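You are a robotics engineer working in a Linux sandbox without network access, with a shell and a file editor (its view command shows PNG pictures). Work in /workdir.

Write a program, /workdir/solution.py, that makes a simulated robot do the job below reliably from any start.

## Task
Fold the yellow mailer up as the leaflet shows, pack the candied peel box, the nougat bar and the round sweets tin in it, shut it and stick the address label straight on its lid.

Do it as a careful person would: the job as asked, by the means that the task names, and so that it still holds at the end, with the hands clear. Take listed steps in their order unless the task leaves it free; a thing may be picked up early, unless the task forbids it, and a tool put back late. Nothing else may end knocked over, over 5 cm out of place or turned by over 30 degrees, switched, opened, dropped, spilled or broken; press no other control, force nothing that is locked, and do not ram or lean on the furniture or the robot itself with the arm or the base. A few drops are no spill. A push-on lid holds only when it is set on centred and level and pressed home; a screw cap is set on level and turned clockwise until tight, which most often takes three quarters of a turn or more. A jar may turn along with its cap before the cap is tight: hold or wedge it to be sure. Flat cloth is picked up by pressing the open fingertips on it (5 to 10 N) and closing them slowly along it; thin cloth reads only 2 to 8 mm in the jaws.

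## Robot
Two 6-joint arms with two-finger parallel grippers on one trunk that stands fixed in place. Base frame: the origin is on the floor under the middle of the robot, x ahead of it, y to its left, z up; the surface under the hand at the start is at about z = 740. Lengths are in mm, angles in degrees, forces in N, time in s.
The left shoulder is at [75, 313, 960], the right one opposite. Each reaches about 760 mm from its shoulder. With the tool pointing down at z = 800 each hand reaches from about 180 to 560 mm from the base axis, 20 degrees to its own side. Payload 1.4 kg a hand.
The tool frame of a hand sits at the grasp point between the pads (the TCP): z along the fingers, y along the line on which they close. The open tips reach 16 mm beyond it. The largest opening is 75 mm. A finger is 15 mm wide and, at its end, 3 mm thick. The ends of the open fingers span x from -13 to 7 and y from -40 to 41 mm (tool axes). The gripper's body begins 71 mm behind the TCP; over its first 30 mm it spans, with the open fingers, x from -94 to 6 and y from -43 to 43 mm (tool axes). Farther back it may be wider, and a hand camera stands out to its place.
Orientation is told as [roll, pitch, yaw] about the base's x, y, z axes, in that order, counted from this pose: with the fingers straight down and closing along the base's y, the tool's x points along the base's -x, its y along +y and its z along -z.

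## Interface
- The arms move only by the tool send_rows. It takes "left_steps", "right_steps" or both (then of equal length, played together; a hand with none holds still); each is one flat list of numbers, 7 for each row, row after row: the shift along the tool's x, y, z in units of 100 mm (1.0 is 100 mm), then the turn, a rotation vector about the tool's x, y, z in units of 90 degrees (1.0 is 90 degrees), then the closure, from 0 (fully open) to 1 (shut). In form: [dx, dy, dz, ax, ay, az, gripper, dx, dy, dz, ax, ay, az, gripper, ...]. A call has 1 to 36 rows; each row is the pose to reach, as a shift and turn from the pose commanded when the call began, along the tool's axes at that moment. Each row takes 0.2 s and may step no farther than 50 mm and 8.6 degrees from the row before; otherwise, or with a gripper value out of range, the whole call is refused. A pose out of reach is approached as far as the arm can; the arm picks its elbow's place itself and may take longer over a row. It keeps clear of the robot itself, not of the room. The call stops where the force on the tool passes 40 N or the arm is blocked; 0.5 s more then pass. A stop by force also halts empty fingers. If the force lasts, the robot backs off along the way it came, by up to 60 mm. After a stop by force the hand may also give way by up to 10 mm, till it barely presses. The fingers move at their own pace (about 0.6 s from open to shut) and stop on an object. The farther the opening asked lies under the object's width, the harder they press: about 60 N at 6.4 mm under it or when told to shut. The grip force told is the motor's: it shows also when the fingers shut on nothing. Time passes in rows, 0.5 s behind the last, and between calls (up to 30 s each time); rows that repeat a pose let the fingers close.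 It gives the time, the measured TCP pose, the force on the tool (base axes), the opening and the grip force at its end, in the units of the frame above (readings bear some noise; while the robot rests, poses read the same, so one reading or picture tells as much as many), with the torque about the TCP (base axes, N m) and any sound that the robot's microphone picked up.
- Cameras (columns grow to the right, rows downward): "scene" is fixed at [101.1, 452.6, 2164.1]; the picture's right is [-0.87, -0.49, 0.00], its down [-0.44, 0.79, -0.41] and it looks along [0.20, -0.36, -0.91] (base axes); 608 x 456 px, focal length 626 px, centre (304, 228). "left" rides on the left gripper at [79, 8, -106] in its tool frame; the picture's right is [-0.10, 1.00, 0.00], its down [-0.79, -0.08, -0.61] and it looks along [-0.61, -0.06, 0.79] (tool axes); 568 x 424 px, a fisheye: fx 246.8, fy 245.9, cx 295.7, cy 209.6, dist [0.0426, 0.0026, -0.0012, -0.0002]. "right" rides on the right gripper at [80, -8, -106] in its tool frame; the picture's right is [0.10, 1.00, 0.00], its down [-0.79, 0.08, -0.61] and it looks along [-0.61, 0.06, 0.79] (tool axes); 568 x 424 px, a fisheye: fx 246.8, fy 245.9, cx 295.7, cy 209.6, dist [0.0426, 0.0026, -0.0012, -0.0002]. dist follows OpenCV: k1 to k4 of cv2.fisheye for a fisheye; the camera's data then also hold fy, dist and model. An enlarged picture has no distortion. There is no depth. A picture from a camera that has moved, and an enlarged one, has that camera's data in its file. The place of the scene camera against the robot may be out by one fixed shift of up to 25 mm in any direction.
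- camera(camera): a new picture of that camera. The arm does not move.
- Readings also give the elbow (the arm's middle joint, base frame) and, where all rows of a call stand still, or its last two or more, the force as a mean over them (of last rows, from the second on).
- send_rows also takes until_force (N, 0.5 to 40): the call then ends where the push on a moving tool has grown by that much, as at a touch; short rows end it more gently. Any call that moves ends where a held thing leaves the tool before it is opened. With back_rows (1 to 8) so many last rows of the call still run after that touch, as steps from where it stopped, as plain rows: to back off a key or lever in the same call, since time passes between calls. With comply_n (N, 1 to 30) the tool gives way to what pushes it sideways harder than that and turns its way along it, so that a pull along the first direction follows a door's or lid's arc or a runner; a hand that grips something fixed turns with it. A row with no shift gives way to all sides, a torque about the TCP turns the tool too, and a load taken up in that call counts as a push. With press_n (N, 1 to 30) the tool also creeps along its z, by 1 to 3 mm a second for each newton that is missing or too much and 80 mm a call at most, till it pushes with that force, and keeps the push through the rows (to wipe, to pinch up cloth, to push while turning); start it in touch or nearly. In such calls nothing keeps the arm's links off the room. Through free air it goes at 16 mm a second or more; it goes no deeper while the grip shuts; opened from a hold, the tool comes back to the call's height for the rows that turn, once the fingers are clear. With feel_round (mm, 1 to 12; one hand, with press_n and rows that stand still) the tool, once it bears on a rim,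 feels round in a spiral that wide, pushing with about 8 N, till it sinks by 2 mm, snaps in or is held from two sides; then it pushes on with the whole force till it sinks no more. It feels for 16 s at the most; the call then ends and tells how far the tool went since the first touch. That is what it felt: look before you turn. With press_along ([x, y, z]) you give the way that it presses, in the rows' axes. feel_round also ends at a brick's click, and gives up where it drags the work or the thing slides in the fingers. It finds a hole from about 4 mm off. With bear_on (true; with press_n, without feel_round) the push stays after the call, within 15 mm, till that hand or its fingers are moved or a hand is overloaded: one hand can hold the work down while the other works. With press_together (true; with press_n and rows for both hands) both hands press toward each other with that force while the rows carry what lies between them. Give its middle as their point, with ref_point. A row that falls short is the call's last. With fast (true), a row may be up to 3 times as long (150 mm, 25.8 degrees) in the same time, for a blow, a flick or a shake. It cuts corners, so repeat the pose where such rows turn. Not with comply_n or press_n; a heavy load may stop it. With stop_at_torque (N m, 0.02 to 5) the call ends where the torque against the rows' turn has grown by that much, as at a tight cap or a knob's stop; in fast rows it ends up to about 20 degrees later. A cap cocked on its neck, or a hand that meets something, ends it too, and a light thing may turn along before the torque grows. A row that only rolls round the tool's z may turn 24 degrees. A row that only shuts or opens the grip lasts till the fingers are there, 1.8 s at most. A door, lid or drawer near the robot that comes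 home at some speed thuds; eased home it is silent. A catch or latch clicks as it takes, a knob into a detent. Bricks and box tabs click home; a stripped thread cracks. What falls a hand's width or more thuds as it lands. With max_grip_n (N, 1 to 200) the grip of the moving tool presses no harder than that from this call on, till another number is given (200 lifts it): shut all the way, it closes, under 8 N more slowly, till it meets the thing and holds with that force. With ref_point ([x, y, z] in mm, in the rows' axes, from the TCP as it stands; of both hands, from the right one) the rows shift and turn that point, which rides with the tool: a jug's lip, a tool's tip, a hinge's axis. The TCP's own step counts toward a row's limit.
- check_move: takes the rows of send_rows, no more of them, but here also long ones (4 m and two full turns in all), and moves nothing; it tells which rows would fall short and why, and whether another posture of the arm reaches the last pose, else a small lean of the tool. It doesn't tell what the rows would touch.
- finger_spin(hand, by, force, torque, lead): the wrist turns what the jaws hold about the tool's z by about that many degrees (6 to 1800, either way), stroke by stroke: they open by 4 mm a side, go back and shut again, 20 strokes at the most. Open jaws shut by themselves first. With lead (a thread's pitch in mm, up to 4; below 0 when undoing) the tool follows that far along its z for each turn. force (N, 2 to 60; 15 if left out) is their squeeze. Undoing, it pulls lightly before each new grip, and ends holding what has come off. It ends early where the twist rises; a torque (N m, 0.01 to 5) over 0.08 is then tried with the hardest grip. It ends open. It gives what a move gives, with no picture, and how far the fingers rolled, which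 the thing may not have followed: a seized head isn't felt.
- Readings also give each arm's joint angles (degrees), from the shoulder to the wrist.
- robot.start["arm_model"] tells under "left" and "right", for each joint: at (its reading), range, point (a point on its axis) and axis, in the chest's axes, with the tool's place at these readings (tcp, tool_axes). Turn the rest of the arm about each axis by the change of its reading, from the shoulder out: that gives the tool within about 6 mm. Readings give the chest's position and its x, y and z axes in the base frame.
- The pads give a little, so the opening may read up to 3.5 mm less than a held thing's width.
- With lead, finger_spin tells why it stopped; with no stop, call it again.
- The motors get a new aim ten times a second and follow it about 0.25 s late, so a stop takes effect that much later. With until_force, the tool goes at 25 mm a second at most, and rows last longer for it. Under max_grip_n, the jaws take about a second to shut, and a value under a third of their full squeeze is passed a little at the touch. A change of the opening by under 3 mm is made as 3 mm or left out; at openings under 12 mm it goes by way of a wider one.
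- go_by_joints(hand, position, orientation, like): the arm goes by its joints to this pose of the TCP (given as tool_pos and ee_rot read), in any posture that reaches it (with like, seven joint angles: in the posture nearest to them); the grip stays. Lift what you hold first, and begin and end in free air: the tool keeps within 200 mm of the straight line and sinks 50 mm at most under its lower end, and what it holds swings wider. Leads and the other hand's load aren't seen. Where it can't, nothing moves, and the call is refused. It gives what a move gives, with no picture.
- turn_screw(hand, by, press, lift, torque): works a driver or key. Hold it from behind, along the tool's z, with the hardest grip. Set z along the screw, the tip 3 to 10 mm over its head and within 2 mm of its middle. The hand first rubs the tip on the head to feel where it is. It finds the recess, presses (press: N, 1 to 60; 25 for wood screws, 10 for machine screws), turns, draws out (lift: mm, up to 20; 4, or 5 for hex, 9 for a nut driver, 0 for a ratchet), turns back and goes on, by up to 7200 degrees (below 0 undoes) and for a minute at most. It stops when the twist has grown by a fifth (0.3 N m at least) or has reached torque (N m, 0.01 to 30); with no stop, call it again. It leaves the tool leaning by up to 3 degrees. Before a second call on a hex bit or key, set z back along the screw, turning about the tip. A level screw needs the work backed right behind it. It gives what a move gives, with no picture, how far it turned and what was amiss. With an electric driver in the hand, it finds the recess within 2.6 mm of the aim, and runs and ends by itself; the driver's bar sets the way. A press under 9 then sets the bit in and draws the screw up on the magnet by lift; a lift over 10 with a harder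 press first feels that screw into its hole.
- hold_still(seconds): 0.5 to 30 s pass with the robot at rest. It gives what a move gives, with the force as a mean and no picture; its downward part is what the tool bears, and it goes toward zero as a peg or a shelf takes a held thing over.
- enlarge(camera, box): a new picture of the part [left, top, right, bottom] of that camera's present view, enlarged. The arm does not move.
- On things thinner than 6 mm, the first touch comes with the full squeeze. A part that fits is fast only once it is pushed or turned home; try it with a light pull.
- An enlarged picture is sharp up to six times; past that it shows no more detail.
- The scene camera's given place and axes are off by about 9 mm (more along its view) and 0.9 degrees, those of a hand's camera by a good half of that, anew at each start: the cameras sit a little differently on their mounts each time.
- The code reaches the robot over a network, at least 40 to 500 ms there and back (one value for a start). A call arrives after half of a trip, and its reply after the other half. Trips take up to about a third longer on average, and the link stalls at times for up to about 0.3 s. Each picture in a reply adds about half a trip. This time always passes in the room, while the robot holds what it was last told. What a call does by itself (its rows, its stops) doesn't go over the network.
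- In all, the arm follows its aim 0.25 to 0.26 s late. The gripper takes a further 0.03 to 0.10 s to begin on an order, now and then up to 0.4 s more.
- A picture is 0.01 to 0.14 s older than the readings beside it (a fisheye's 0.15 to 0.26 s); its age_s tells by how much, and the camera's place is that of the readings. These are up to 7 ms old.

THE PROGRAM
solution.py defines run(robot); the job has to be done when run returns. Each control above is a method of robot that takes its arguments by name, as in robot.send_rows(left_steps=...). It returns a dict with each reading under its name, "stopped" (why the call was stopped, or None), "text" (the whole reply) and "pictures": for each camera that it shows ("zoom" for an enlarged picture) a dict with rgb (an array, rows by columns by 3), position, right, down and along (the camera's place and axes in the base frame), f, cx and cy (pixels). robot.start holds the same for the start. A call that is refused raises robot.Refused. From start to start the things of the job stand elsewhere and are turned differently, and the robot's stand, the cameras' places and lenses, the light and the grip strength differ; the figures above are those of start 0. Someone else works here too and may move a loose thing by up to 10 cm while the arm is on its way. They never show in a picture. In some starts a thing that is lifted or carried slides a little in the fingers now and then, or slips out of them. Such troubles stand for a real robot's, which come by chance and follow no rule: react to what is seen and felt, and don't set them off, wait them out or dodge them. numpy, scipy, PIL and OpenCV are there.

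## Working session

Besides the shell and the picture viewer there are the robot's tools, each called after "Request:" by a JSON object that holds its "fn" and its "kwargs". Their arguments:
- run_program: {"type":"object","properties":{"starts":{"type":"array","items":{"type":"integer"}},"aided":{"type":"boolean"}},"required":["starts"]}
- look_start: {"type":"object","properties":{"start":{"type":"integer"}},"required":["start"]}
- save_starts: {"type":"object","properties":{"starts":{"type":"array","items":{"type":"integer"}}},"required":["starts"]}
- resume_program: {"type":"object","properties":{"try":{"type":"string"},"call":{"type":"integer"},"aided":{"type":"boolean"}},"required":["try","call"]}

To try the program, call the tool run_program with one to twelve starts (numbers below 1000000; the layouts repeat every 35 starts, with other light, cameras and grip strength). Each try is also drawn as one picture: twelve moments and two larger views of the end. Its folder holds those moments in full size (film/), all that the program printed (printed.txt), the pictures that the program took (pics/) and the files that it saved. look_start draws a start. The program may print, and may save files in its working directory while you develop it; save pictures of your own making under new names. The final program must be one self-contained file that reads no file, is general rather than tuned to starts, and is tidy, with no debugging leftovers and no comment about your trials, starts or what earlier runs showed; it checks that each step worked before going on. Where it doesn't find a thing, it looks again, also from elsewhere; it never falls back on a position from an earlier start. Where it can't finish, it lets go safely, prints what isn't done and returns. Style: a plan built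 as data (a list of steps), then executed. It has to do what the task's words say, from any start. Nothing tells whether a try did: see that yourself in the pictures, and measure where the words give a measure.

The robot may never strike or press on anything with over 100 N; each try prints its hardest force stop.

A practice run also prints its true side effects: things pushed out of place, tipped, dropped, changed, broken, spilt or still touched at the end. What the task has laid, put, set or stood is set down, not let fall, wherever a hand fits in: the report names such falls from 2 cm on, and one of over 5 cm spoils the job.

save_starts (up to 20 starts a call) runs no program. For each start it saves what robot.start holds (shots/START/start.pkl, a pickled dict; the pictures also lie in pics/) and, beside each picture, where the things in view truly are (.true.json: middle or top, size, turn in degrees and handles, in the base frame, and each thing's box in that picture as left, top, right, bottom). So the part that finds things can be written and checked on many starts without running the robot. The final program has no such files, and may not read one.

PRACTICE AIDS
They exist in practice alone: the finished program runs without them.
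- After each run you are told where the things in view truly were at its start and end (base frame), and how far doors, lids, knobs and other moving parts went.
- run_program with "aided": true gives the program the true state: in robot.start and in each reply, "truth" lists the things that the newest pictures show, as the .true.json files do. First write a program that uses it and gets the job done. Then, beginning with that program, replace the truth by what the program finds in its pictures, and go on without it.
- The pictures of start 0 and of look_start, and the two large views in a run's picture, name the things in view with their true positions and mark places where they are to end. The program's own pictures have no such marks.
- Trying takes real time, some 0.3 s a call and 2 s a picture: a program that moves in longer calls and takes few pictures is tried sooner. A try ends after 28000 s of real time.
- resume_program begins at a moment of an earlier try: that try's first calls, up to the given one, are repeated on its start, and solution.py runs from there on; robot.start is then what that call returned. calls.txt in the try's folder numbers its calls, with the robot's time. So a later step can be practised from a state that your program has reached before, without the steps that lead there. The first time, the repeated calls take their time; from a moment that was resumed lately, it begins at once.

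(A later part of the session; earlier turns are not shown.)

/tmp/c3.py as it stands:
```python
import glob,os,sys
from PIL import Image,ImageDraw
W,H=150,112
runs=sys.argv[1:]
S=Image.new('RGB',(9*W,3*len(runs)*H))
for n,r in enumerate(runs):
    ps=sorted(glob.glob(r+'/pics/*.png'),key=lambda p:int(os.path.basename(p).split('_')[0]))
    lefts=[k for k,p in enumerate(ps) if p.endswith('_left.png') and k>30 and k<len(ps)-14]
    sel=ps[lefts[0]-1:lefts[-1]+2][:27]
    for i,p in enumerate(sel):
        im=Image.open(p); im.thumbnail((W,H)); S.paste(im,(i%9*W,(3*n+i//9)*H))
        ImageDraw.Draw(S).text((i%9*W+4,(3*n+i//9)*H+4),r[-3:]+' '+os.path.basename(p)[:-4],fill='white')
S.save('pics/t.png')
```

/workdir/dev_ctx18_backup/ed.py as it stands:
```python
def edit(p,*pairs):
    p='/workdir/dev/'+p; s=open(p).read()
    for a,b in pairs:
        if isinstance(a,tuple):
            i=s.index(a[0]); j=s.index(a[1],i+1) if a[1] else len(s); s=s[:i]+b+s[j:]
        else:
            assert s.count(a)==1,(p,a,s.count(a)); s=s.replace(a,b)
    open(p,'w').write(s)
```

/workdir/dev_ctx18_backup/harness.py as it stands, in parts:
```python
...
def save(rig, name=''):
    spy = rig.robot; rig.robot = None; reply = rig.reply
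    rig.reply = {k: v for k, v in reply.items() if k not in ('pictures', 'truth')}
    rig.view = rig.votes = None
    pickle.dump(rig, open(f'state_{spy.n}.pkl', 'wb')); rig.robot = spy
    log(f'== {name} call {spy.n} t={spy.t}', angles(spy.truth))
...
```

View /workdir/pics/t.png

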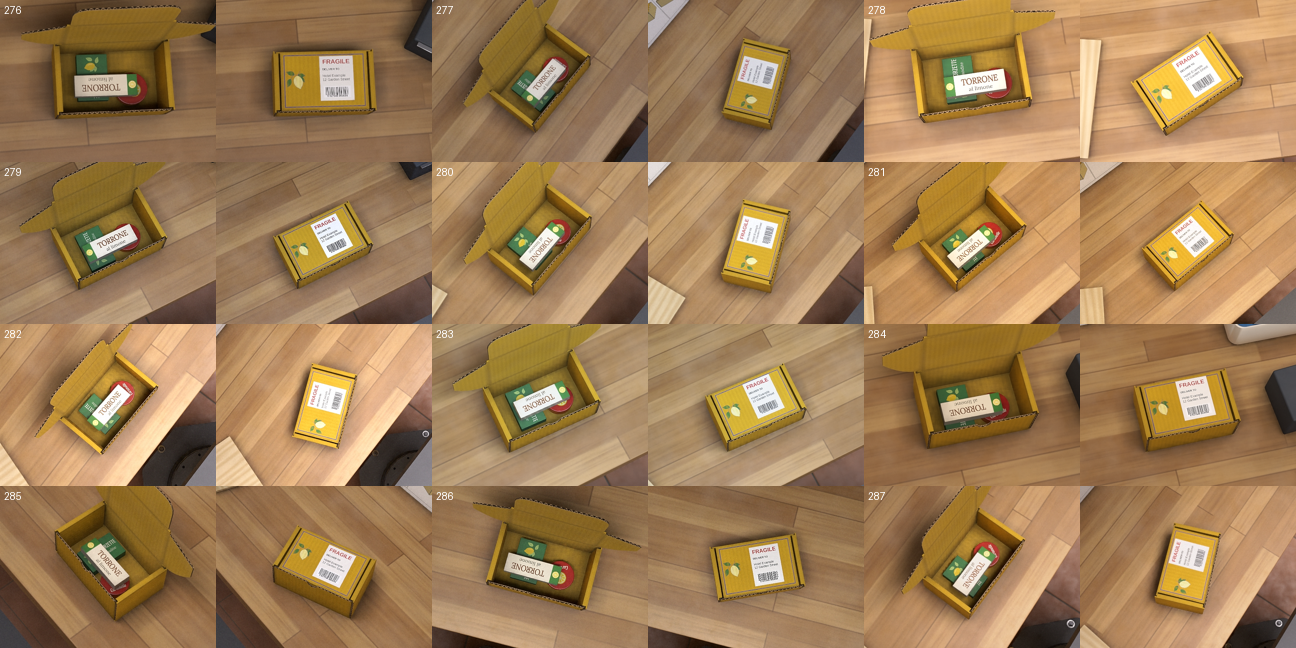

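View /workdir/runs/104_start286/film.png

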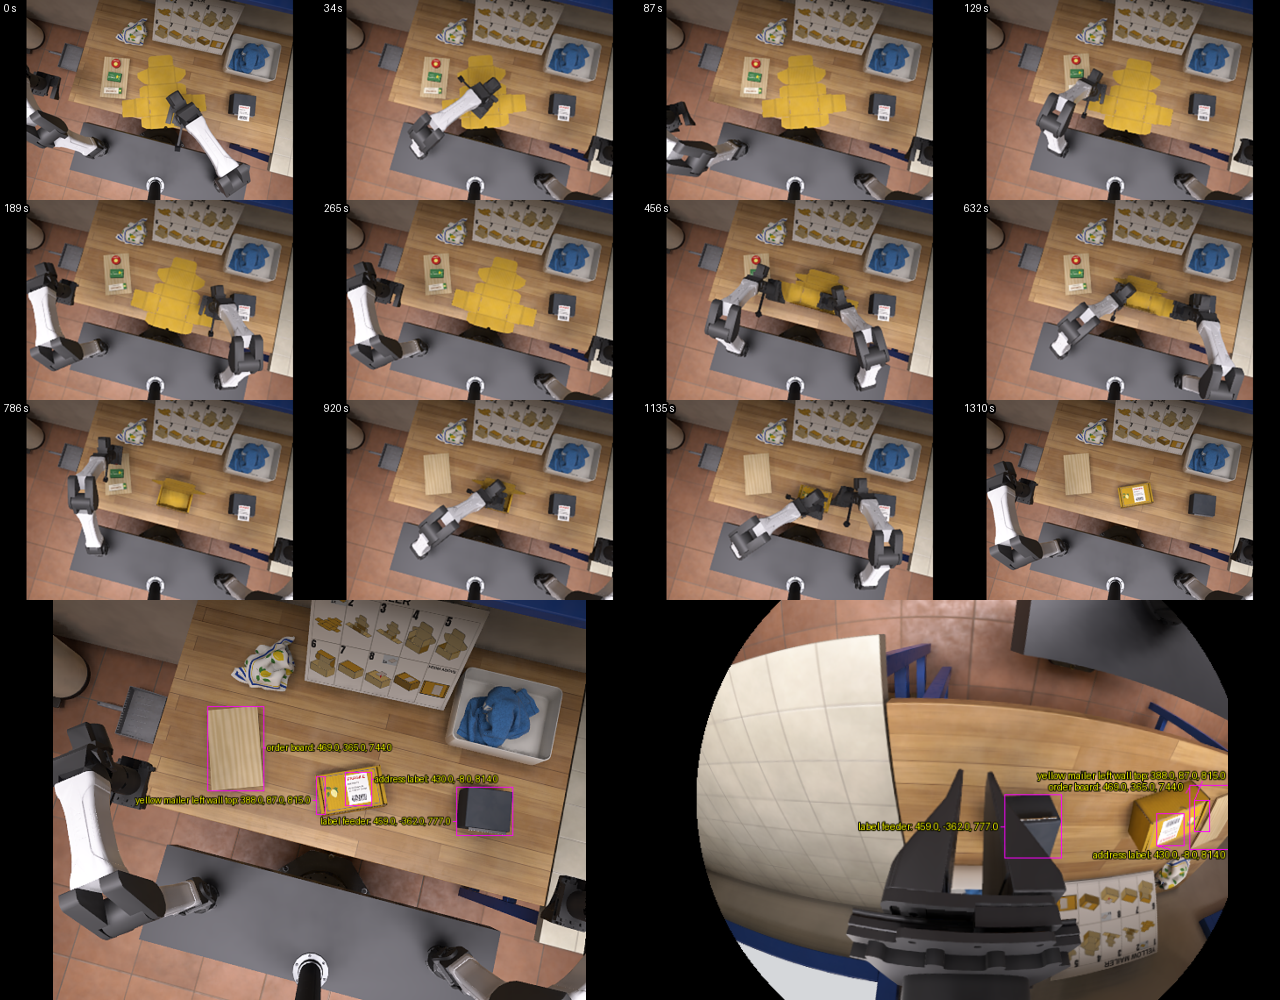

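```bash
cd /workdir && awk '$2>=60 && $2<=190' runs/104_start286/calls.txt | awk '{printf "%s:%s:%s  ",$1,$2,substr($4,1,4)}'; echo; ls runs/104_start286/pics | grep png | sort -n | sed -n 15,45p | tr '\n' ' '; ls runs/104_start286/film; python3 /tmp/c3.py runs/104_start282; cp pics/t.png pics/t2.png; python3 - <<'E'
import glob,os
from PIL import Image,ImageDraw
fs=sorted(glob.glob('runs/104_start286/film/*'))[:6]
S=Image.new('RGB',(3*450,2*380+336))
for i,p in enumerate(fs):
    im=Image.open(p); w,h=im.size
    S.paste(im.crop((int(w*.2),int(h*.2),int(w*.7),int(h*.76))).resize((450,380)),(i%3*450,i//3*380))
    ImageDraw.Draw(S).text((i%3*450+4,i//3*380+4),os.path.basename(p),fill='white')
S.paste(Image.open('pics/t2.png'),(0,760))
S.save('pics/t.png')
E
```

```text
31:63.5:send  32:63.8:came  33:69.6:send  34:69.9:came  35:75.3:send  36:75.7:enla  37:77.6:send  38:77.9:enla  39:80.6:send  40:80.9:enla  41:83.0:enla  42:84.8:send  43:85.1:enla  44:87.3:enla  45:89.0:send  46:89.4:enla  47:91.6:enla  48:94.4:send  49:94.7:enla  50:96.1:enla  51:98.5:send  52:98.8:came  53:99.4:enla  54:104.7:send  55:106.7:send  56:108.0:send  57:110.2:send  58:113.6:send  59:115.8:send  60:117.9:send  61:121.7:send  62:122.0:enla  63:125.9:send  64:127.5:send  65:128.7:send  66:129.9:send  67:131.1:send  68:133.3:send  69:135.7:send  70:137.7:send  71:139.6:send  72:141.6:send  73:149.6:send  74:151.1:send  75:156.7:send  76:158.7:send  77:160.9:send  78:161.2:enla  79:161.8:enla  80:166.9:send  81:168.9:send  82:170.2:send  83:171.4:send  84:172.6:send  85:174.8:send  86:176.5:send  87:178.7:send  88:180.7:send  89:184.6:send  90:184.9:enla  91:189.0:send  
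027_right.png 028_zoom.png 031_right.png 032_zoom.png 034_right.png 036_zoom.png 038_right.png 041_right.png 044_right.png 047_zoom.png 049_zoom.png 052_zoom.png 053_zoom.png 055_zoom.png 056_zoom.png 059_zoom.png 060_zoom.png 063_zoom.png 064_zoom.png 066_scene.png 067_zoom.png 079_zoom.png 099_zoom.png 100_zoom.png 113_zoom.png 133_zoom.png 134_zoom.png 150_zoom.png 152_zoom.png 167_zoom.png 172_zoom.png 00_0s.png
01_34s.png
02_87s.png
03_129s.png
04_189s.png
05_265s.png
06_456s.png
07_632s.png
08_786s.png
09_920s.png
10_1135s.png
11_1310s.png
```

View /workdir/pics/t.png

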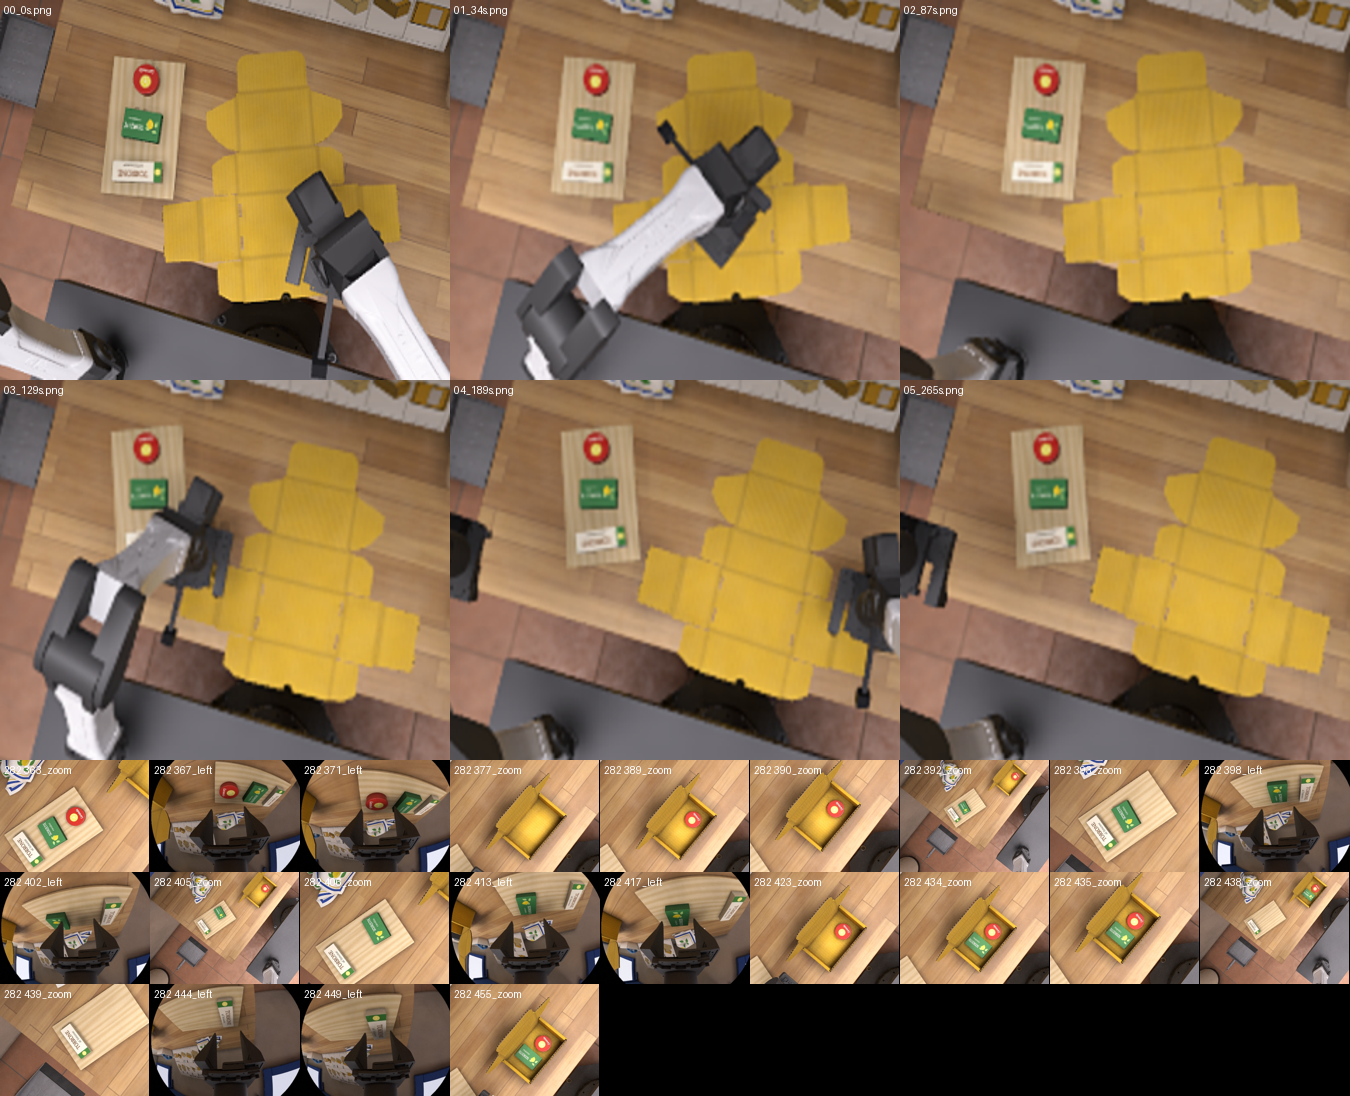

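```bash
cd /workdir && grep -n "def slide_blank" -B22 -A32 dev/fold.py; grep -n "^def between" -A8 solution.py; grep -n "^def moved" -A5 solution.py; grep -n "^def raised" -A5 solution.py; grep -n "^BLANK" -B1 -A2 solution.py; grep -n "    def reach" -A22 solution.py
```

```text
109-    rig.reach(110, 2.5, **both(rig, lambda side: [at(side, 7, 18)]))
110-    rig.move(28, 1, **both(rig, closing_in))
111-    note(rig, 'pressed')
112-    paths = {}
113-    for side, hand in HAND.items():
114-        poses = [T @ at(side, 0, 0) for T in (rig.box, between(rig.box, path[0], 0.2), *path)]
115-        ahead = np.diff([T[:3, 3] for T in poses], axis=0)
116-        paths[hand] = [Way(T, (T @ inv(at(side, 0, 0)))[:3, :3] @ push(side) + (0.3 - 0.3 * push(side)[2]) * d / max(np.linalg.norm(d), 2))
117-                       for T, d in zip(poses[1:], ahead)]
118-    rig.move(45, 2, **paths)
119-    rig.box = rig.mailer.pose = path[-1]
120-    note(rig, 'lag')
121-    rig.move(1, 3, **both(rig, lambda side: [Way(at(side, 0, 0.8), push(side) * [0.4, 0.4, 0])]))
122-    note(rig, 'slid')
123-    rig.move(90, **both(rig, lambda side: [at(side, 5, 1), at(side, 12, 40), at(side, 12, 100)]))
124-    park(rig, 1, -1)
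125-
126-
127-def within(value, low, high):
128-    return np.clip(value, low, high) if low < high else (low + high) / 2
129-
130-
131:def slide_blank(rig, target):
132-    """Slide the flat blank by two of its inner corners, and keep it within the room for folding on the way."""
133-    low = min(rig.right + 8, apply(target, BLANK)[:, 1].min())
134-    far, high = np.maximum([rig.far, rig.left - 8], apply(target, BLANK).max(0)[:2])
135-    path = [moved(T, min(far - x.max(), 0), within(0, low - y.min(), high - y.max()))
136-            for T in (between(rig.box, target, t) for t in (0.05, 0.25, 0.5, 0.75, 1)) for x, y, _ in [apply(T, BLANK).T]]
137-
138-    def corner(way):
139-        return lambda side, off, z: hand_pose([side * (143.5 + off), way * side * (57.5 + off), z], [side, 0, 0])
140-
141-    def merit(way):
142-        spare = min(rig.arm[HAND[side]].margin(T @ corner(way)(side, 9, z))
143-                    for side in HAND for z in (0, 90) for T in (rig.box, target))
144-        return min(spare, 12) - way * untwist(inv(rig.box) @ target)[5] / 100
145-    way = max((1, -1), key=merit)
146-    slide(rig, path, corner(way), lambda side: np.array([-side * 2.2, -way * side * 1.2, -3]))
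147-
148-
149-def peel(rig, mirrors, pivot, out, straight, squeeze, weight, shove, top):
150-    """Raise a flat flap: one fingertip holds the card at the crease, the other finger's pad takes the flap's edge along. The places are
151-    given for the mailer's right half, and `mirrors` tells which halves will do. The hand does it that can lean farthest."""
152-    def pose(mirror, lean, z=CARD):
153-        way, edge = np.array([mirror * out[0], out[1], 0.]), np.array([mirror * straight[0], straight[1], 0.])
154-        inner = np.array([0, -(OPEN / 2 + 1.2) * np.sign(np.cross(-UP, edge) @ way), 16])
155-        return hand_pose([mirror * pivot[0], pivot[1], z], edge, *(-lean * way[:2]), inner), inner, way
156-    spare = {(lean, s, m): room(rig, s, [pose(m, -2)[0], pose(m, lean)[0]])
157-             for s in HAND for m in mirrors if s == m or len(mirrors) == 1 for lean in range(20, top + 1, 5)}
158-    top, side, mirror = max(spare, key=lambda how: how[0] + 100 * min(spare[how] - 7, 0) + spare[how] / 100 + 6 * how[1] * how[2])
159-    arm, at = rig.arm[HAND[side]], lambda lean, z=CARD: pose(mirror, lean, z)[0]
160-    _, inner, way = pose(mirror, 0)
161-    push = -weight * UP - shove * way
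162-    arm.point = inner * [1, 0.4, 1]
163-    travel(rig, side, [moved(at(5, 90), *-35 * way), moved(at(0, 45), *-20 * way)], OPEN)
282:def between(A, B, t):
283-    d = untwist(inv(A) @ B)
284-    return A @ twist(d * t)
285-
286-
287-def distance(A, B):
288-    d = untwist(inv(A) @ B)
289-    return np.linalg.norm(d[:3]), np.linalg.norm(d[3:])
290-
1106:def moved(T, u=0., v=0., z=0.):
1107-    return rigid(p=[u, v, z]) @ T
1108-
1109-
1110-def travel(rig, side, poses, gap):
1111-    route = rig.route(HAND[side], *(rig.box @ T for T in poses))
1102:def raised(T, height):
1103-    return rigid(p=[0, 0, height]) @ T
1104-
1105-
1106-def moved(T, u=0., v=0., z=0.):
1107-    return rigid(p=[u, v, z]) @ T
148-OUTLINE = np.array(HALF + [(-u, v) for u, v in HALF[-2:0:-1]])
149:BLANK = np.c_[OUTLINE, np.zeros(len(OUTLINE))]
150-
151-
505:    def reach(self, speed=150., within=1.5, options=None, **paths):
506-        """Move through free air, and correct till the fingertips are there."""
507-        self.move(speed, 2, options, **paths)
508-        paths = {h: self.arm[h].goal for h in paths}
509-        for _ in range(3):
510-            misses = {h: np.linalg.norm(self.arm[h].tip - apply(T, TIP)) for h, T in paths.items()}
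511-            if max(misses.values()) > max(within, 25):
512-                raise Trouble('a hand met something in its way')
513-            for h in paths:
514-                self.trim(h)
515-            paths = {h: T for h, T in paths.items() if misses[h] > within
516-                     or distance(self.arm[h].pose, T)[1] > max(within, 1.5)}
517-            if not paths:
518-                return
519-            self.move(speed, 1, **paths)
520-
521-    def route(self, hand, *poses):
522-        """Poses on the way through these ones, with the joints turning evenly between them."""
523-        joints = [arm_joints(hand, T) for T in (self.arm[hand].goal, *poses)]
524-        if any(q is None for q in joints):
525-            raise Trouble(f'the {hand} arm is too short for its path')
526-        return [arm_frames(hand, a + (b - a) * t)[2]
527-                for a, b in zip(joints, joints[1:]) for t in np.linspace(0, 1, 9)[1:]]
```

```bash
cd /workdir && cp -r dev dev_ctx19_backup && python3 - <<'E'
import sys
sys.path.insert(0,'dev')
from ed import edit
edit('fold.py',("low = min(rig.right + 8, apply","low = min(rig.right + 22, apply"),("np.maximum([rig.far, rig.left - 8]","np.maximum([rig.far, rig.left - 22]"))
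E
python3 dev/build.py && cp final.py solution.py && diff solution.py final_103_ok.py
```

```text
lines 2278 long 0 twice set()
unused []
unknown set()
1197,1198c1197,1198
<     low = min(rig.right + 22, apply(target, BLANK)[:, 1].min())
<     far, high = np.maximum([rig.far, rig.left - 22], apply(target, BLANK).max(0)[:2])
---
>     low = min(rig.right + 8, apply(target, BLANK)[:, 1].min())
>     far, high = np.maximum([rig.far, rig.left - 8], apply(target, BLANK).max(0)[:2])
```

Request:
{"fn": "run_program", "kwargs": {"starts": [286,288,289,290,291,292,293,294,295,297,298,299]}}

```text
start 286: the program ran to its end; ended at 1221 s after 554 calls; force stops 1, the hardest at 40 N; side effects: none; picture: runs/105_start286/film.png
truly, at the start (base frame, mm): yellow mailer middle [356.0, 56.0, 741.0], turned -71.0 degrees; candied peel box middle [445.0, 373.0, 757.0], turned 95.0 degrees; yellow mailer inside top [360.0, 57.0, 743.0], turned -71.0 degrees; nougat bar middle [366.0, 359.0, 757.0], turned 102.0 degrees; round sweets tin middle [524.0, 386.0, 757.0], turned 99.0 degrees; address label middle [416.0, -367.0, 815.0], turned -83.0 degrees; yellow mailer right front ear middle [307.0, -76.0, 741.0], turned to -0.0 degrees (shut 90.0, open 0.0); yellow mailer front wall middle [271.0, 27.0, 741.0], turned to -0.0 degrees (shut 90.0, open 0.0); yellow mailer right outer wall middle [396.0, -63.0, 741.0], turned to -0.0 degrees (shut 90.0, open 0.0); yellow mailer right wall top middle [409.0, -100.0, 741.0], turned to 0.0 degrees (shut 90.0, open 0.0); yellow mailer left front ear middle [237.0, 131.0, 741.0], turned to -0.0 degrees (shut 90.0, open 0.0); yellow mailer right inner wall middle [421.0, -137.0, 741.0], turned to 0.0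 degrees (shut 90.0, open 0.0); yellow mailer right back ear middle [475.0, -19.0, 741.0], turned to -0.0 degrees (shut 90.0, open 0.0); yellow mailer back wall middle [442.0, 85.0, 741.0], turned to -0.0 degrees (shut 90.0, open 0.0); yellow mailer left outer wall middle [316.0, 174.0, 741.0], turned to -0.0 degrees (shut 90.0, open 0.0); yellow mailer left wall top middle [303.0, 212.0, 741.0], turned to 0.0 degrees (shut 90.0, open 0.0)
truly, at the end (base frame, mm): yellow mailer middle [423.0, 19.0, 741.0], turned -66.0 degrees; nougat bar middle [412.0, 25.0, 768.0], turned 115.0 degrees; address label middle [428.0, 0.0, 814.0], turned -66.0 degrees; order board middle [445.0, 373.0, 744.0], turned 99.0 degrees; label feeder middle [459.0, -362.0, 777.0], turned -83.0 degrees; yellow mailer left wall top middle [388.0, 97.0, 815.0], turned to 87.7 degrees (shut 90.0, open 0.0); yellow mailer left outer wall middle [387.0, 100.0, 778.0], turned to 89.6 degrees (shut 90.0, open 0.0); yellow mailer left inner wall middle [390.0, 93.0, 779.0], turned to 91.7 degrees (shut 90.0, open 0.0); yellow mailer left lid wing middle [393.0, 90.0, 785.0], turned to 89.2 degrees (shut 90.0, open 0.0)
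truly, parts that move: yellow mailer right front ear turns from 90 (shut) to 0 (open) degrees: -0 at the start, -4.3 to 163 on the way, 89.6 at the end; yellow mailer front wall turns from 90 (shut) to 0 (open) degrees: -0 at the start, -0 to 138 on the way, 89.3 at the end; yellow mailer right outer wall turns from 90 (shut) to 0 (open) degrees: -0 at the start, -0.1 to 90.4 on the way, 89.6 at the end; yellow mailer right wall top turns from 90 (shut) to 0 (open) degrees: 0 at the start, -0.4 to 92.3 on the way, 91.5 at the end; yellow mailer left front ear turns from 90 (shut) to 0 (open) degrees: -0 at the start, -4.3 to 168.1 on the way, 89.7 at the end; yellow mailer right inner wall turns from 90 (shut) to 0 (open) degrees: 0 at the start, 0 to 134.9 on the way, 88 at the end; yellow mailer right back ear turns from 90 (shut) to 0 (open) degrees: -0 at the start, -5.9 to 160 on the way, 89.5 at the end; yellow mailer back wall turns from 90 (shut) to 0 (open) degrees: -0 at the start, -0 to 138.7 on the way, 91 at the end
The mailer is folded, packed, shut and labelled.

start 288: the program ran to its end; ended at 1155 s after 597 calls; force stops 0; side effects: none; picture: runs/105_start288/film.png
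truly, at the start (base frame, mm): yellow mailer middle [415.0, -6.0, 741.0], turned -105.0 degrees; candied peel box middle [537.0, 341.0, 757.0], turned -136.0 degrees; yellow mailer inside top [419.0, -8.0, 743.0], turned -105.0 degrees; nougat bar middle [596.0, 287.0, 757.0], turned -129.0 degrees; round sweets tin middle [478.0, 394.0, 757.0], turned -132.0 degrees; address label middle [448.0, -450.0, 815.0], turned -55.0 degrees; label feeder middle [483.0, -425.0, 777.0], turned -55.0 degrees; yellow mailer right inner wall middle [361.0, -203.0, 741.0], turned to 0.0 degrees (shut 90.0, open 0.0); yellow mailer right wall top middle [371.0, -165.0, 741.0], turned to 0.0 degrees (shut 90.0, open 0.0); yellow mailer right outer wall middle [382.0, -127.0, 741.0], turned to -0.0 degrees (shut 90.0, open 0.0); yellow mailer right front ear middle [300.0, -88.0, 741.0], turned to -0.0 degrees (shut 90.0, open 0.0); yellow mailer right back ear middle [472.0, -135.0, 741.0], turned to 0.0 degrees (shut 90.0, open 0.0); order board middle [537.0, 341.0, 744.0], turned -132.0 degrees; yellow mailer right lid wing middle [560.0, -154.0, 741.0], turned to 0.0 degrees (shut 90.0, open 0.0)
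truly, at the end (base frame, mm): nougat bar middle [389.0, 1.0, 768.0], turned 113.0 degrees; address label middle [411.0, -16.0, 814.0], turned -66.0 degrees; label feeder middle [483.0, -425.0, 777.0], turned -55.0 degrees; order board middle [537.0, 341.0, 744.0], turned -132.0 degrees; yellow mailer left wall top middle [364.0, 78.0, 815.0], turned to 85.9 degrees (shut 90.0, open 0.0); yellow mailer left outer wall middle [362.0, 81.0, 778.0], turned to 89.6 degrees (shut 90.0, open 0.0); yellow mailer left inner wall middle [365.0, 74.0, 779.0], turned to 93.5 degrees (shut 90.0, open 0.0); yellow mailer left lid wing middle [369.0, 71.0, 785.0], turned to 89.2 degrees (shut 90.0, open 0.0)
truly, parts that move: yellow mailer right inner wall turns from 90 (shut) to 0 (open) degrees: 0 at the start, 0 to 132.9 on the way, 86.5 at the end; yellow mailer right wall top turns from 90 (shut) to 0 (open) degrees: 0 at the start, -0.4 to 94.1 on the way, 93 at the end; yellow mailer right outer wall turns from 90 (shut) to 0 (open) degrees: -0 at the start, -0.1 to 90.4 on the way, 89.7 at the end; yellow mailer right front ear turns from 90 (shut) to 0 (open) degrees: -0 at the start, -4 to 162.6 on the way, 89.9 at the end; yellow mailer right back ear turns from 90 (shut) to 0 (open) degrees: 0 at the start, -7.5 to 166 on the way, 89.9 at the end; yellow mailer right lid wing turns from 90 (shut) to 0 (open) degrees: 0 at the start, 0 to 157.6 on the way, 92.6 at the end; yellow mailer left inner wall turns from 90 (shut) to 0 (open) degrees: 0 at the start, 0 to 126.1 on the way, 93.5 at the end; yellow mailer left front ear turns from 90 (shut) to 0 (open) degrees: -0 at the start, -4 to 160.3 on the way, 89.5 at the end
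The mailer is folded, packed, shut and labelled.

start 289: the program ran to its end; ended at 1201 s after 568 calls; force stops 0; side effects: none; picture: runs/105_start289/film.png
truly, at the start (base frame, mm): yellow mailer middle [435.0, 34.0, 741.0], turned -84.0 degrees; candied peel box middle [438.0, 418.0, 757.0], turned -110.0 degrees; yellow mailer inside top [439.0, 34.0, 743.0], turned -84.0 degrees; nougat bar middle [515.0, 396.0, 757.0], turned -103.0 degrees; round sweets tin middle [361.0, 440.0, 757.0], turned -106.0 degrees; address label middle [381.0, -294.0, 815.0], turned -79.0 degrees; label feeder middle [423.0, -286.0, 777.0], turned -79.0 degrees; yellow mailer left inner wall middle [412.0, 237.0, 741.0], turned to 0.0 degrees (shut 90.0, open 0.0); yellow mailer left front ear middle [334.0, 132.0, 741.0], turned to -0.0 degrees (shut 90.0, open 0.0); yellow mailer left wall top middle [416.0, 198.0, 741.0], turned to 0.0 degrees (shut 90.0, open 0.0); yellow mailer left outer wall middle [421.0, 158.0, 741.0], turned to -0.0 degrees (shut 90.0, open 0.0); yellow mailer right inner wall middle [458.0, -169.0, 741.0], turned to 0.0 degrees (shut 90.0, open 0.0); order board middle [438.0, 418.0, 744.0], turned -106.0 degrees; yellow mailer right wall top middle [453.0, -130.0, 741.0], turned to 0.0 degrees (shut 90.0, open 0.0); yellow mailer right front ear middle [359.0, -85.0, 741.0], turned to -0.0 degrees (shut 90.0, open 0.0); yellow mailer front wall middle [345.0, 24.0, 741.0], turned to 0.0 degrees (shut 90.0, open 0.0)
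truly, at the end (base frame, mm): yellow mailer middle [413.0, 2.0, 741.0], turned -66.0 degrees; nougat bar middle [407.0, 2.0, 768.0], turned 113.0 degrees; address label middle [422.0, -14.0, 814.0], turned -66.0 degrees; order board middle [438.0, 418.0, 744.0], turned -106.0 degrees; label feeder middle [423.0, -286.0, 777.0], turned -79.0 degrees; yellow mailer left wall top middle [379.0, 80.0, 815.0], turned to 88.6 degrees (shut 90.0, open 0.0); yellow mailer left outer wall middle [377.0, 83.0, 778.0], turned to 89.6 degrees (shut 90.0, open 0.0)
truly, parts that move: yellow mailer left inner wall turns from 90 (shut) to 0 (open) degrees: 0 at the start, 0 to 125.3 on the way, 90.8 at the end; yellow mailer left front ear turns from 90 (shut) to 0 (open) degrees: -0 at the start, -6.9 to 163 on the way, 89.6 at the end; yellow mailer left wall top turns from 90 (shut) to 0 (open) degrees: 0 at the start, -0.4 to 90.4 on the way, 88.6 at the end; yellow mailer left outer wall turns from 90 (shut) to 0 (open) degrees: -0 at the start, -0 to 90.8 on the way, 89.6 at the end; yellow mailer right inner wall turns from 90 (shut) to 0 (open) degrees: 0 at the start, 0 to 107.2 on the way, 90.2 at the end; yellow mailer right wall top turns from 90 (shut) to 0 (open) degrees: 0 at the start, -0.4 to 98.1 on the way, 89.3 at the end; yellow mailer right front ear turns from 90 (shut) to 0 (open) degrees: -0 at the start, -6.9 to 163.3 on the way, 89.6 at the end; yellow mailer front wall turns from 90 (shut) to 0 (open) degrees: 0 at the start, 0 to 139.9 on the way, 89.3 at the end
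The mailer is folded, packed, shut and labelled.

start 290: the program ran to its end; ended at 1325 s after 554 calls; force stops 0; side effects: none; picture: runs/105_start290/film.png
truly, at the start (base frame, mm): yellow mailer middle [404.0, -48.0, 741.0], turned -58.0 degrees; candied peel box middle [423.0, 312.0, 757.0], turned -164.0 degrees; yellow mailer inside top [408.0, -46.0, 743.0], turned -58.0 degrees; nougat bar middle [449.0, 236.0, 757.0], turned -157.0 degrees; round sweets tin middle [396.0, 387.0, 757.0], turned -160.0 degrees; address label middle [345.0, -496.0, 815.0], turned -62.0 degrees; yellow mailer front wall middle [328.0, -96.0, 741.0], turned to 0.0 degrees (shut 90.0, open 0.0); order board middle [423.0, 312.0, 744.0], turned -160.0 degrees; yellow mailer left front ear middle [271.0, -4.0, 741.0], turned to -0.0 degrees (shut 90.0, open 0.0); yellow mailer right front ear middle [387.0, -188.0, 741.0], turned to -0.0 degrees (shut 90.0, open 0.0); yellow mailer left inner wall middle [295.0, 124.0, 741.0], turned to 0.0 degrees (shut 90.0, open 0.0); yellow mailer left outer wall middle [338.0, 57.0, 741.0], turned to -0.0 degrees (shut 90.0, open 0.0); yellow mailer left back ear middle [422.0, 91.0, 741.0], turned to 0.0 degrees (shut 90.0, open 0.0); yellow mailer left wall top middle [316.0, 91.0, 741.0], turned to 0.0 degrees (shut 90.0, open 0.0); yellow mailer left lid wing middle [500.0, 135.0, 741.0], turned to 0.0 degrees (shut 90.0, open 0.0); yellow mailer right outer wall middle [471.0, -154.0, 741.0], turned to -0.0 degrees (shut 90.0, open 0.0)
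truly, at the end (base frame, mm): yellow mailer middle [406.0, 13.0, 741.0], turned -66.0 degrees; nougat bar middle [397.0, 16.0, 768.0], turned 115.0 degrees; address label middle [415.0, -8.0, 814.0], turned -66.0 degrees; label feeder middle [383.0, -475.0, 777.0], turned -62.0 degrees; order board middle [423.0, 312.0, 744.0], turned -160.0 degrees; yellow mailer left wall top middle [371.0, 90.0, 815.0], turned to 89.2 degrees (shut 90.0, open 0.0); yellow mailer left outer wall middle [369.0, 93.0, 778.0], turned to 89.6 degrees (shut 90.0, open 0.0)
truly, parts that move: yellow mailer front wall turns from 90 (shut) to 0 (open) degrees: 0 at the start, 0 to 138.8 on the way, 89.3 at the end; yellow mailer left front ear turns from 90 (shut) to 0 (open) degrees: -0 at the start, -5.6 to 156.9 on the way, 89.5 at the end; yellow mailer right front ear turns from 90 (shut) to 0 (open) degrees: -0 at the start, -5.6 to 163.4 on the way, 89.8 at the end; yellow mailer left inner wall turns from 90 (shut) to 0 (open) degrees: 0 at the start, 0 to 118.6 on the way, 90.2 at the end; yellow mailer left outer wall turns from 90 (shut) to 0 (open) degrees: -0 at the start, -0 to 91.5 on the way, 89.6 at the end; yellow mailer left back ear turns from 90 (shut) to 0 (open) degrees: 0 at the start, -4.9 to 152.3 on the way, 89.5 at the end; yellow mailer left wall top turns from 90 (shut) to 0 (open) degrees: 0 at the start, -0.6 to 90.7 on the way, 89.2 at the end; yellow mailer left lid wing turns from 90 (shut) to 0 (open) degrees: 0 at the start, 0 to 147.8 on the way, 89.2 at the end
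The mailer is folded, packed, shut and labelled.

start 291: the program ran to its end; ended at 1204 s after 588 calls; force stops 0; side effects: none; picture: runs/105_start291/film.png
truly, at the start (base frame, mm): yellow mailer middle [340.0, 60.0, 741.0], turned -68.0 degrees; candied peel box middle [425.0, 488.0, 757.0], turned 107.0 degrees; yellow mailer inside top [344.0, 61.0, 743.0], turned -68.0 degrees; nougat bar middle [351.0, 459.0, 757.0], turned 114.0 degrees; round sweets tin middle [500.0, 516.0, 757.0], turned 111.0 degrees; address label middle [335.0, -307.0, 815.0], turned -115.0 degrees; label feeder middle [374.0, -325.0, 777.0], turned -115.0 degrees; yellow mailer right inner wall middle [416.0, -130.0, 741.0], turned to 0.0 degrees (shut 90.0, open 0.0); yellow mailer right wall top middle [401.0, -93.0, 741.0], turned to 0.0 degrees (shut 90.0, open 0.0); order board middle [425.0, 488.0, 744.0], turned 111.0 degrees; yellow mailer right front ear middle [298.0, -74.0, 741.0], turned to -0.0 degrees (shut 90.0, open 0.0); yellow mailer left inner wall middle [265.0, 249.0, 741.0], turned to 0.0 degrees (shut 90.0, open 0.0); yellow mailer right outer wall middle [386.0, -56.0, 741.0], turned to -0.0 degrees (shut 90.0, open 0.0); yellow mailer left wall top middle [279.0, 213.0, 741.0], turned to 0.0 degrees (shut 90.0, open 0.0); blue t-shirt middle [691.0, -301.0, 776.0], its own corners (two of the hem, then the upper outer ends) [[612.0, -305.0, 745.0], [684.0, -297.0, 745.0], [740.0, -399.0, 745.0], [636.0, -224.0, 745.0]], the middle of its top edge [775.0, -324.0, 749.0], 20% lying open; t-shirt basket middle [688.0, -310.0, 775.0], turned -90.0 degrees
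truly, at the end (base frame, mm): yellow mailer middle [404.0, 10.0, 741.0], turned -91.0 degrees; nougat bar middle [399.0, 9.0, 768.0], turned -92.0 degrees; address label middle [408.0, -12.0, 814.0], turned -92.0 degrees; label feeder middle [374.0, -325.0, 777.0], turned -115.0 degrees; order board middle [425.0, 488.0, 744.0], turned 111.0 degrees; yellow mailer left wall top middle [406.0, 95.0, 815.0], turned to 89.3 degrees (shut 90.0, open 0.0); yellow mailer left front ear middle [375.0, 96.0, 777.0], turned to 89.5 degrees (shut 90.0, open 0.0); yellow mailer left outer wall middle [406.0, 98.0, 778.0], turned to 89.6 degrees (shut 90.0, open 0.0); yellow mailer left inner wall middle [406.0, 91.0, 779.0], turned to 90.1 degrees (shut 90.0, open 0.0); yellow mailer left lid wing middle [408.0, 87.0, 785.0], turned to 90.5 degrees (shut 90.0, open 0.0)
truly, parts that move: yellow mailer right inner wall turns from 90 (shut) to 0 (open) degrees: 0 at the start, 0 to 134.8 on the way, 90 at the end; yellow mailer right wall top turns from 90 (shut) to 0 (open) degrees: 0 at the start, -0.5 to 89.8 on the way, 89.4 at the end; yellow mailer right front ear turns from 90 (shut) to 0 (open) degrees: -0 at the start, -5.3 to 162.5 on the way, 89.5 at the end; yellow mailer left inner wall turns from 90 (shut) to 0 (open) degrees: 0 at the start, 0 to 123.8 on the way, 90.1 at the end; yellow mailer right outer wall turns from 90 (shut) to 0 (open) degrees: -0 at the start, -0 to 90.4 on the way, 89.6 at the end; yellow mailer left wall top turns from 90 (shut) to 0 (open) degrees: 0 at the start, -0.9 to 91 on the way, 89.3 at the end; yellow mailer left outer wall turns from 90 (shut) to 0 (open) degrees: -0 at the start, -0 to 91.5 on the way, 89.6 at the end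; yellow mailer left back ear turns from 90 (shut) to 0 (open) degrees: 0 at the start, -1.1 to 145.8 on the way, 89.5 at the end
The mailer is folded, packed, shut and labelled.

start 292: the program ran to its end; ended at 1160 s after 574 calls; force stops 0; side effects: none; picture: runs/105_start292/film.png
truly, at the start (base frame, mm): yellow mailer middle [369.0, -47.0, 741.0], turned -120.0 degrees; candied peel box middle [438.0, 334.0, 757.0], turned 175.0 degrees; yellow mailer inside top [372.0, -49.0, 743.0], turned -120.0 degrees; nougat bar middle [436.0, 254.0, 757.0], turned -178.0 degrees; round sweets tin middle [440.0, 414.0, 757.0], turned 179.0 degrees; address label middle [327.0, -414.0, 815.0], turned -68.0 degrees; label feeder middle [367.0, -398.0, 777.0], turned -68.0 degrees; yellow mailer left front ear middle [346.0, 92.0, 741.0], turned to -0.0 degrees (shut 90.0, open 0.0); order board middle [438.0, 334.0, 744.0], turned 179.0 degrees; yellow mailer left inner wall middle [470.0, 130.0, 741.0], turned to 0.0 degrees (shut 90.0, open 0.0); yellow mailer left wall top middle [451.0, 96.0, 741.0], turned to 0.0 degrees (shut 90.0, open 0.0); yellow mailer left outer wall middle [431.0, 62.0, 741.0], turned to -0.0 degrees (shut 90.0, open 0.0); yellow mailer front wall middle [291.0, -2.0, 741.0], turned to 0.0 degrees (shut 90.0, open 0.0); yellow mailer right inner wall middle [267.0, -224.0, 741.0], turned to 0.0 degrees (shut 90.0, open 0.0); yellow mailer right wall top middle [287.0, -190.0, 741.0], turned to 0.0 degrees (shut 90.0, open 0.0); yellow mailer left back ear middle [500.0, 3.0, 741.0], turned to 0.0 degrees (shut 90.0, open 0.0)
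truly, at the end (base frame, mm): yellow mailer middle [410.0, 25.0, 741.0], turned -65.0 degrees; yellow mailer inside top [414.0, 27.0, 743.0], turned -65.0 degrees; nougat bar middle [404.0, 24.0, 768.0], turned 114.0 degrees; address label middle [420.0, 5.0, 814.0], turned -65.0 degrees; label feeder middle [367.0, -398.0, 777.0], turned -68.0 degrees; order board middle [439.0, 334.0, 744.0], turned 179.0 degrees; yellow mailer left wall top middle [373.0, 102.0, 815.0], turned to 85.5 degrees (shut 90.0, open 0.0); yellow mailer left outer wall middle [372.0, 105.0, 778.0], turned to 89.6 degrees (shut 90.0, open 0.0)
truly, parts that move: yellow mailer left front ear turns from 90 (shut) to 0 (open) degrees: -0 at the start, -5.6 to 155.4 on the way, 89.5 at the end; yellow mailer left inner wall turns from 90 (shut) to 0 (open) degrees: 0 at the start, 0 to 124.8 on the way, 93.9 at the end; yellow mailer left wall top turns from 90 (shut) to 0 (open) degrees: 0 at the start, -0.6 to 87.8 on the way, 85.5 at the end; yellow mailer left outer wall turns from 90 (shut) to 0 (open) degrees: -0 at the start, -0.4 to 90.7 on the way, 89.6 at the end; yellow mailer front wall turns from 90 (shut) to 0 (open) degrees: 0 at the start, 0 to 138.8 on the way, 89.3 at the end; yellow mailer right inner wall turns from 90 (shut) to 0 (open) degrees: 0 at the start, 0 to 132.4 on the way, 90.3 at the end; yellow mailer right wall top turns from 90 (shut) to 0 (open) degrees: 0 at the start, -0.4 to 89.7 on the way, 89.2 at the end; yellow mailer left back ear turns from 90 (shut) to 0 (open) degrees: 0 at the start, -6.1 to 147.8 on the way, 89.5 at the end
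The mailer is folded, packed, shut and labelled.

start 293: the program ran to its end; ended at 1168 s after 560 calls; force stops 0; side effects: none; picture: runs/105_start293/film.png
truly, at the start (base frame, mm): yellow mailer middle [372.0, 76.0, 741.0], turned -75.0 degrees; candied peel box middle [433.0, 459.0, 757.0], turned -62.0 degrees; yellow mailer inside top [376.0, 77.0, 743.0], turned -75.0 degrees; nougat bar middle [501.0, 502.0, 757.0], turned -55.0 degrees; round sweets tin middle [365.0, 417.0, 757.0], turned -58.0 degrees; address label middle [346.0, -302.0, 815.0], turned -90.0 degrees; label feeder middle [389.0, -302.0, 777.0], turned -90.0 degrees; order board middle [433.0, 459.0, 744.0], turned -58.0 degrees; yellow mailer left inner wall middle [318.0, 272.0, 741.0], turned to 0.0 degrees (shut 90.0, open 0.0); yellow mailer left wall top middle [329.0, 235.0, 741.0], turned to 0.0 degrees (shut 90.0, open 0.0); yellow mailer left outer wall middle [339.0, 196.0, 741.0], turned to -0.0 degrees (shut 90.0, open 0.0); yellow mailer left back ear middle [429.0, 204.0, 741.0], turned to 0.0 degrees (shut 90.0, open 0.0); yellow mailer right inner wall middle [427.0, -121.0, 741.0], turned to 0.0 degrees (shut 90.0, open 0.0); yellow mailer left front ear middle [258.0, 157.0, 741.0], turned to -0.0 degrees (shut 90.0, open 0.0); yellow mailer left lid wing middle [517.0, 224.0, 741.0], turned to 0.0 degrees (shut 90.0, open 0.0); yellow mailer right wall top middle [416.0, -83.0, 741.0], turned to 0.0 degrees (shut 90.0, open 0.0)
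truly, at the end (base frame, mm): yellow mailer middle [404.0, 20.0, 741.0], turned -90.0 degrees; nougat bar middle [394.0, 23.0, 768.0], turned -91.0 degrees; address label middle [409.0, 1.0, 814.0], turned -90.0 degrees; label feeder middle [389.0, -302.0, 777.0], turned -90.0 degrees; order board middle [433.0, 459.0, 744.0], turned -58.0 degrees; yellow mailer left wall top middle [404.0, 105.0, 815.0], turned to 88.1 degrees (shut 90.0, open 0.0); yellow mailer left outer wall middle [404.0, 108.0, 778.0], turned to 89.6 degrees (shut 90.0, open 0.0)
truly, parts that move: yellow mailer left inner wall turns from 90 (shut) to 0 (open) degrees: 0 at the start, 0 to 122.1 on the way, 91.4 at the end; yellow mailer left wall top turns from 90 (shut) to 0 (open) degrees: 0 at the start, -0.6 to 90.1 on the way, 88.1 at the end; yellow mailer left outer wall turns from 90 (shut) to 0 (open) degrees: -0 at the start, -0 to 90.4 on the way, 89.6 at the end; yellow mailer left back ear turns from 90 (shut) to 0 (open) degrees: 0 at the start, -6.8 to 140.3 on the way, 89.5 at the end; yellow mailer right inner wall turns from 90 (shut) to 0 (open) degrees: 0 at the start, 0 to 133.5 on the way, 89.9 at the end; yellow mailer left front ear turns from 90 (shut) to 0 (open) degrees: -0 at the start, -4.6 to 172 on the way, 89.5 at the end; yellow mailer left lid wing turns from 90 (shut) to 0 (open) degrees: 0 at the start, 0 to 148.8 on the way, 89.2 at the end; yellow mailer right wall top turns from 90 (shut) to 0 (open) degrees: 0 at the start, -0.4 to 89.8 on the way, 89.6 at the end
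The mailer is folded, packed, shut and labelled.

start 294: the program ran to its end; ended at 1166 s after 590 calls; force stops 0; side effects: none; picture: runs/105_start294/film.png
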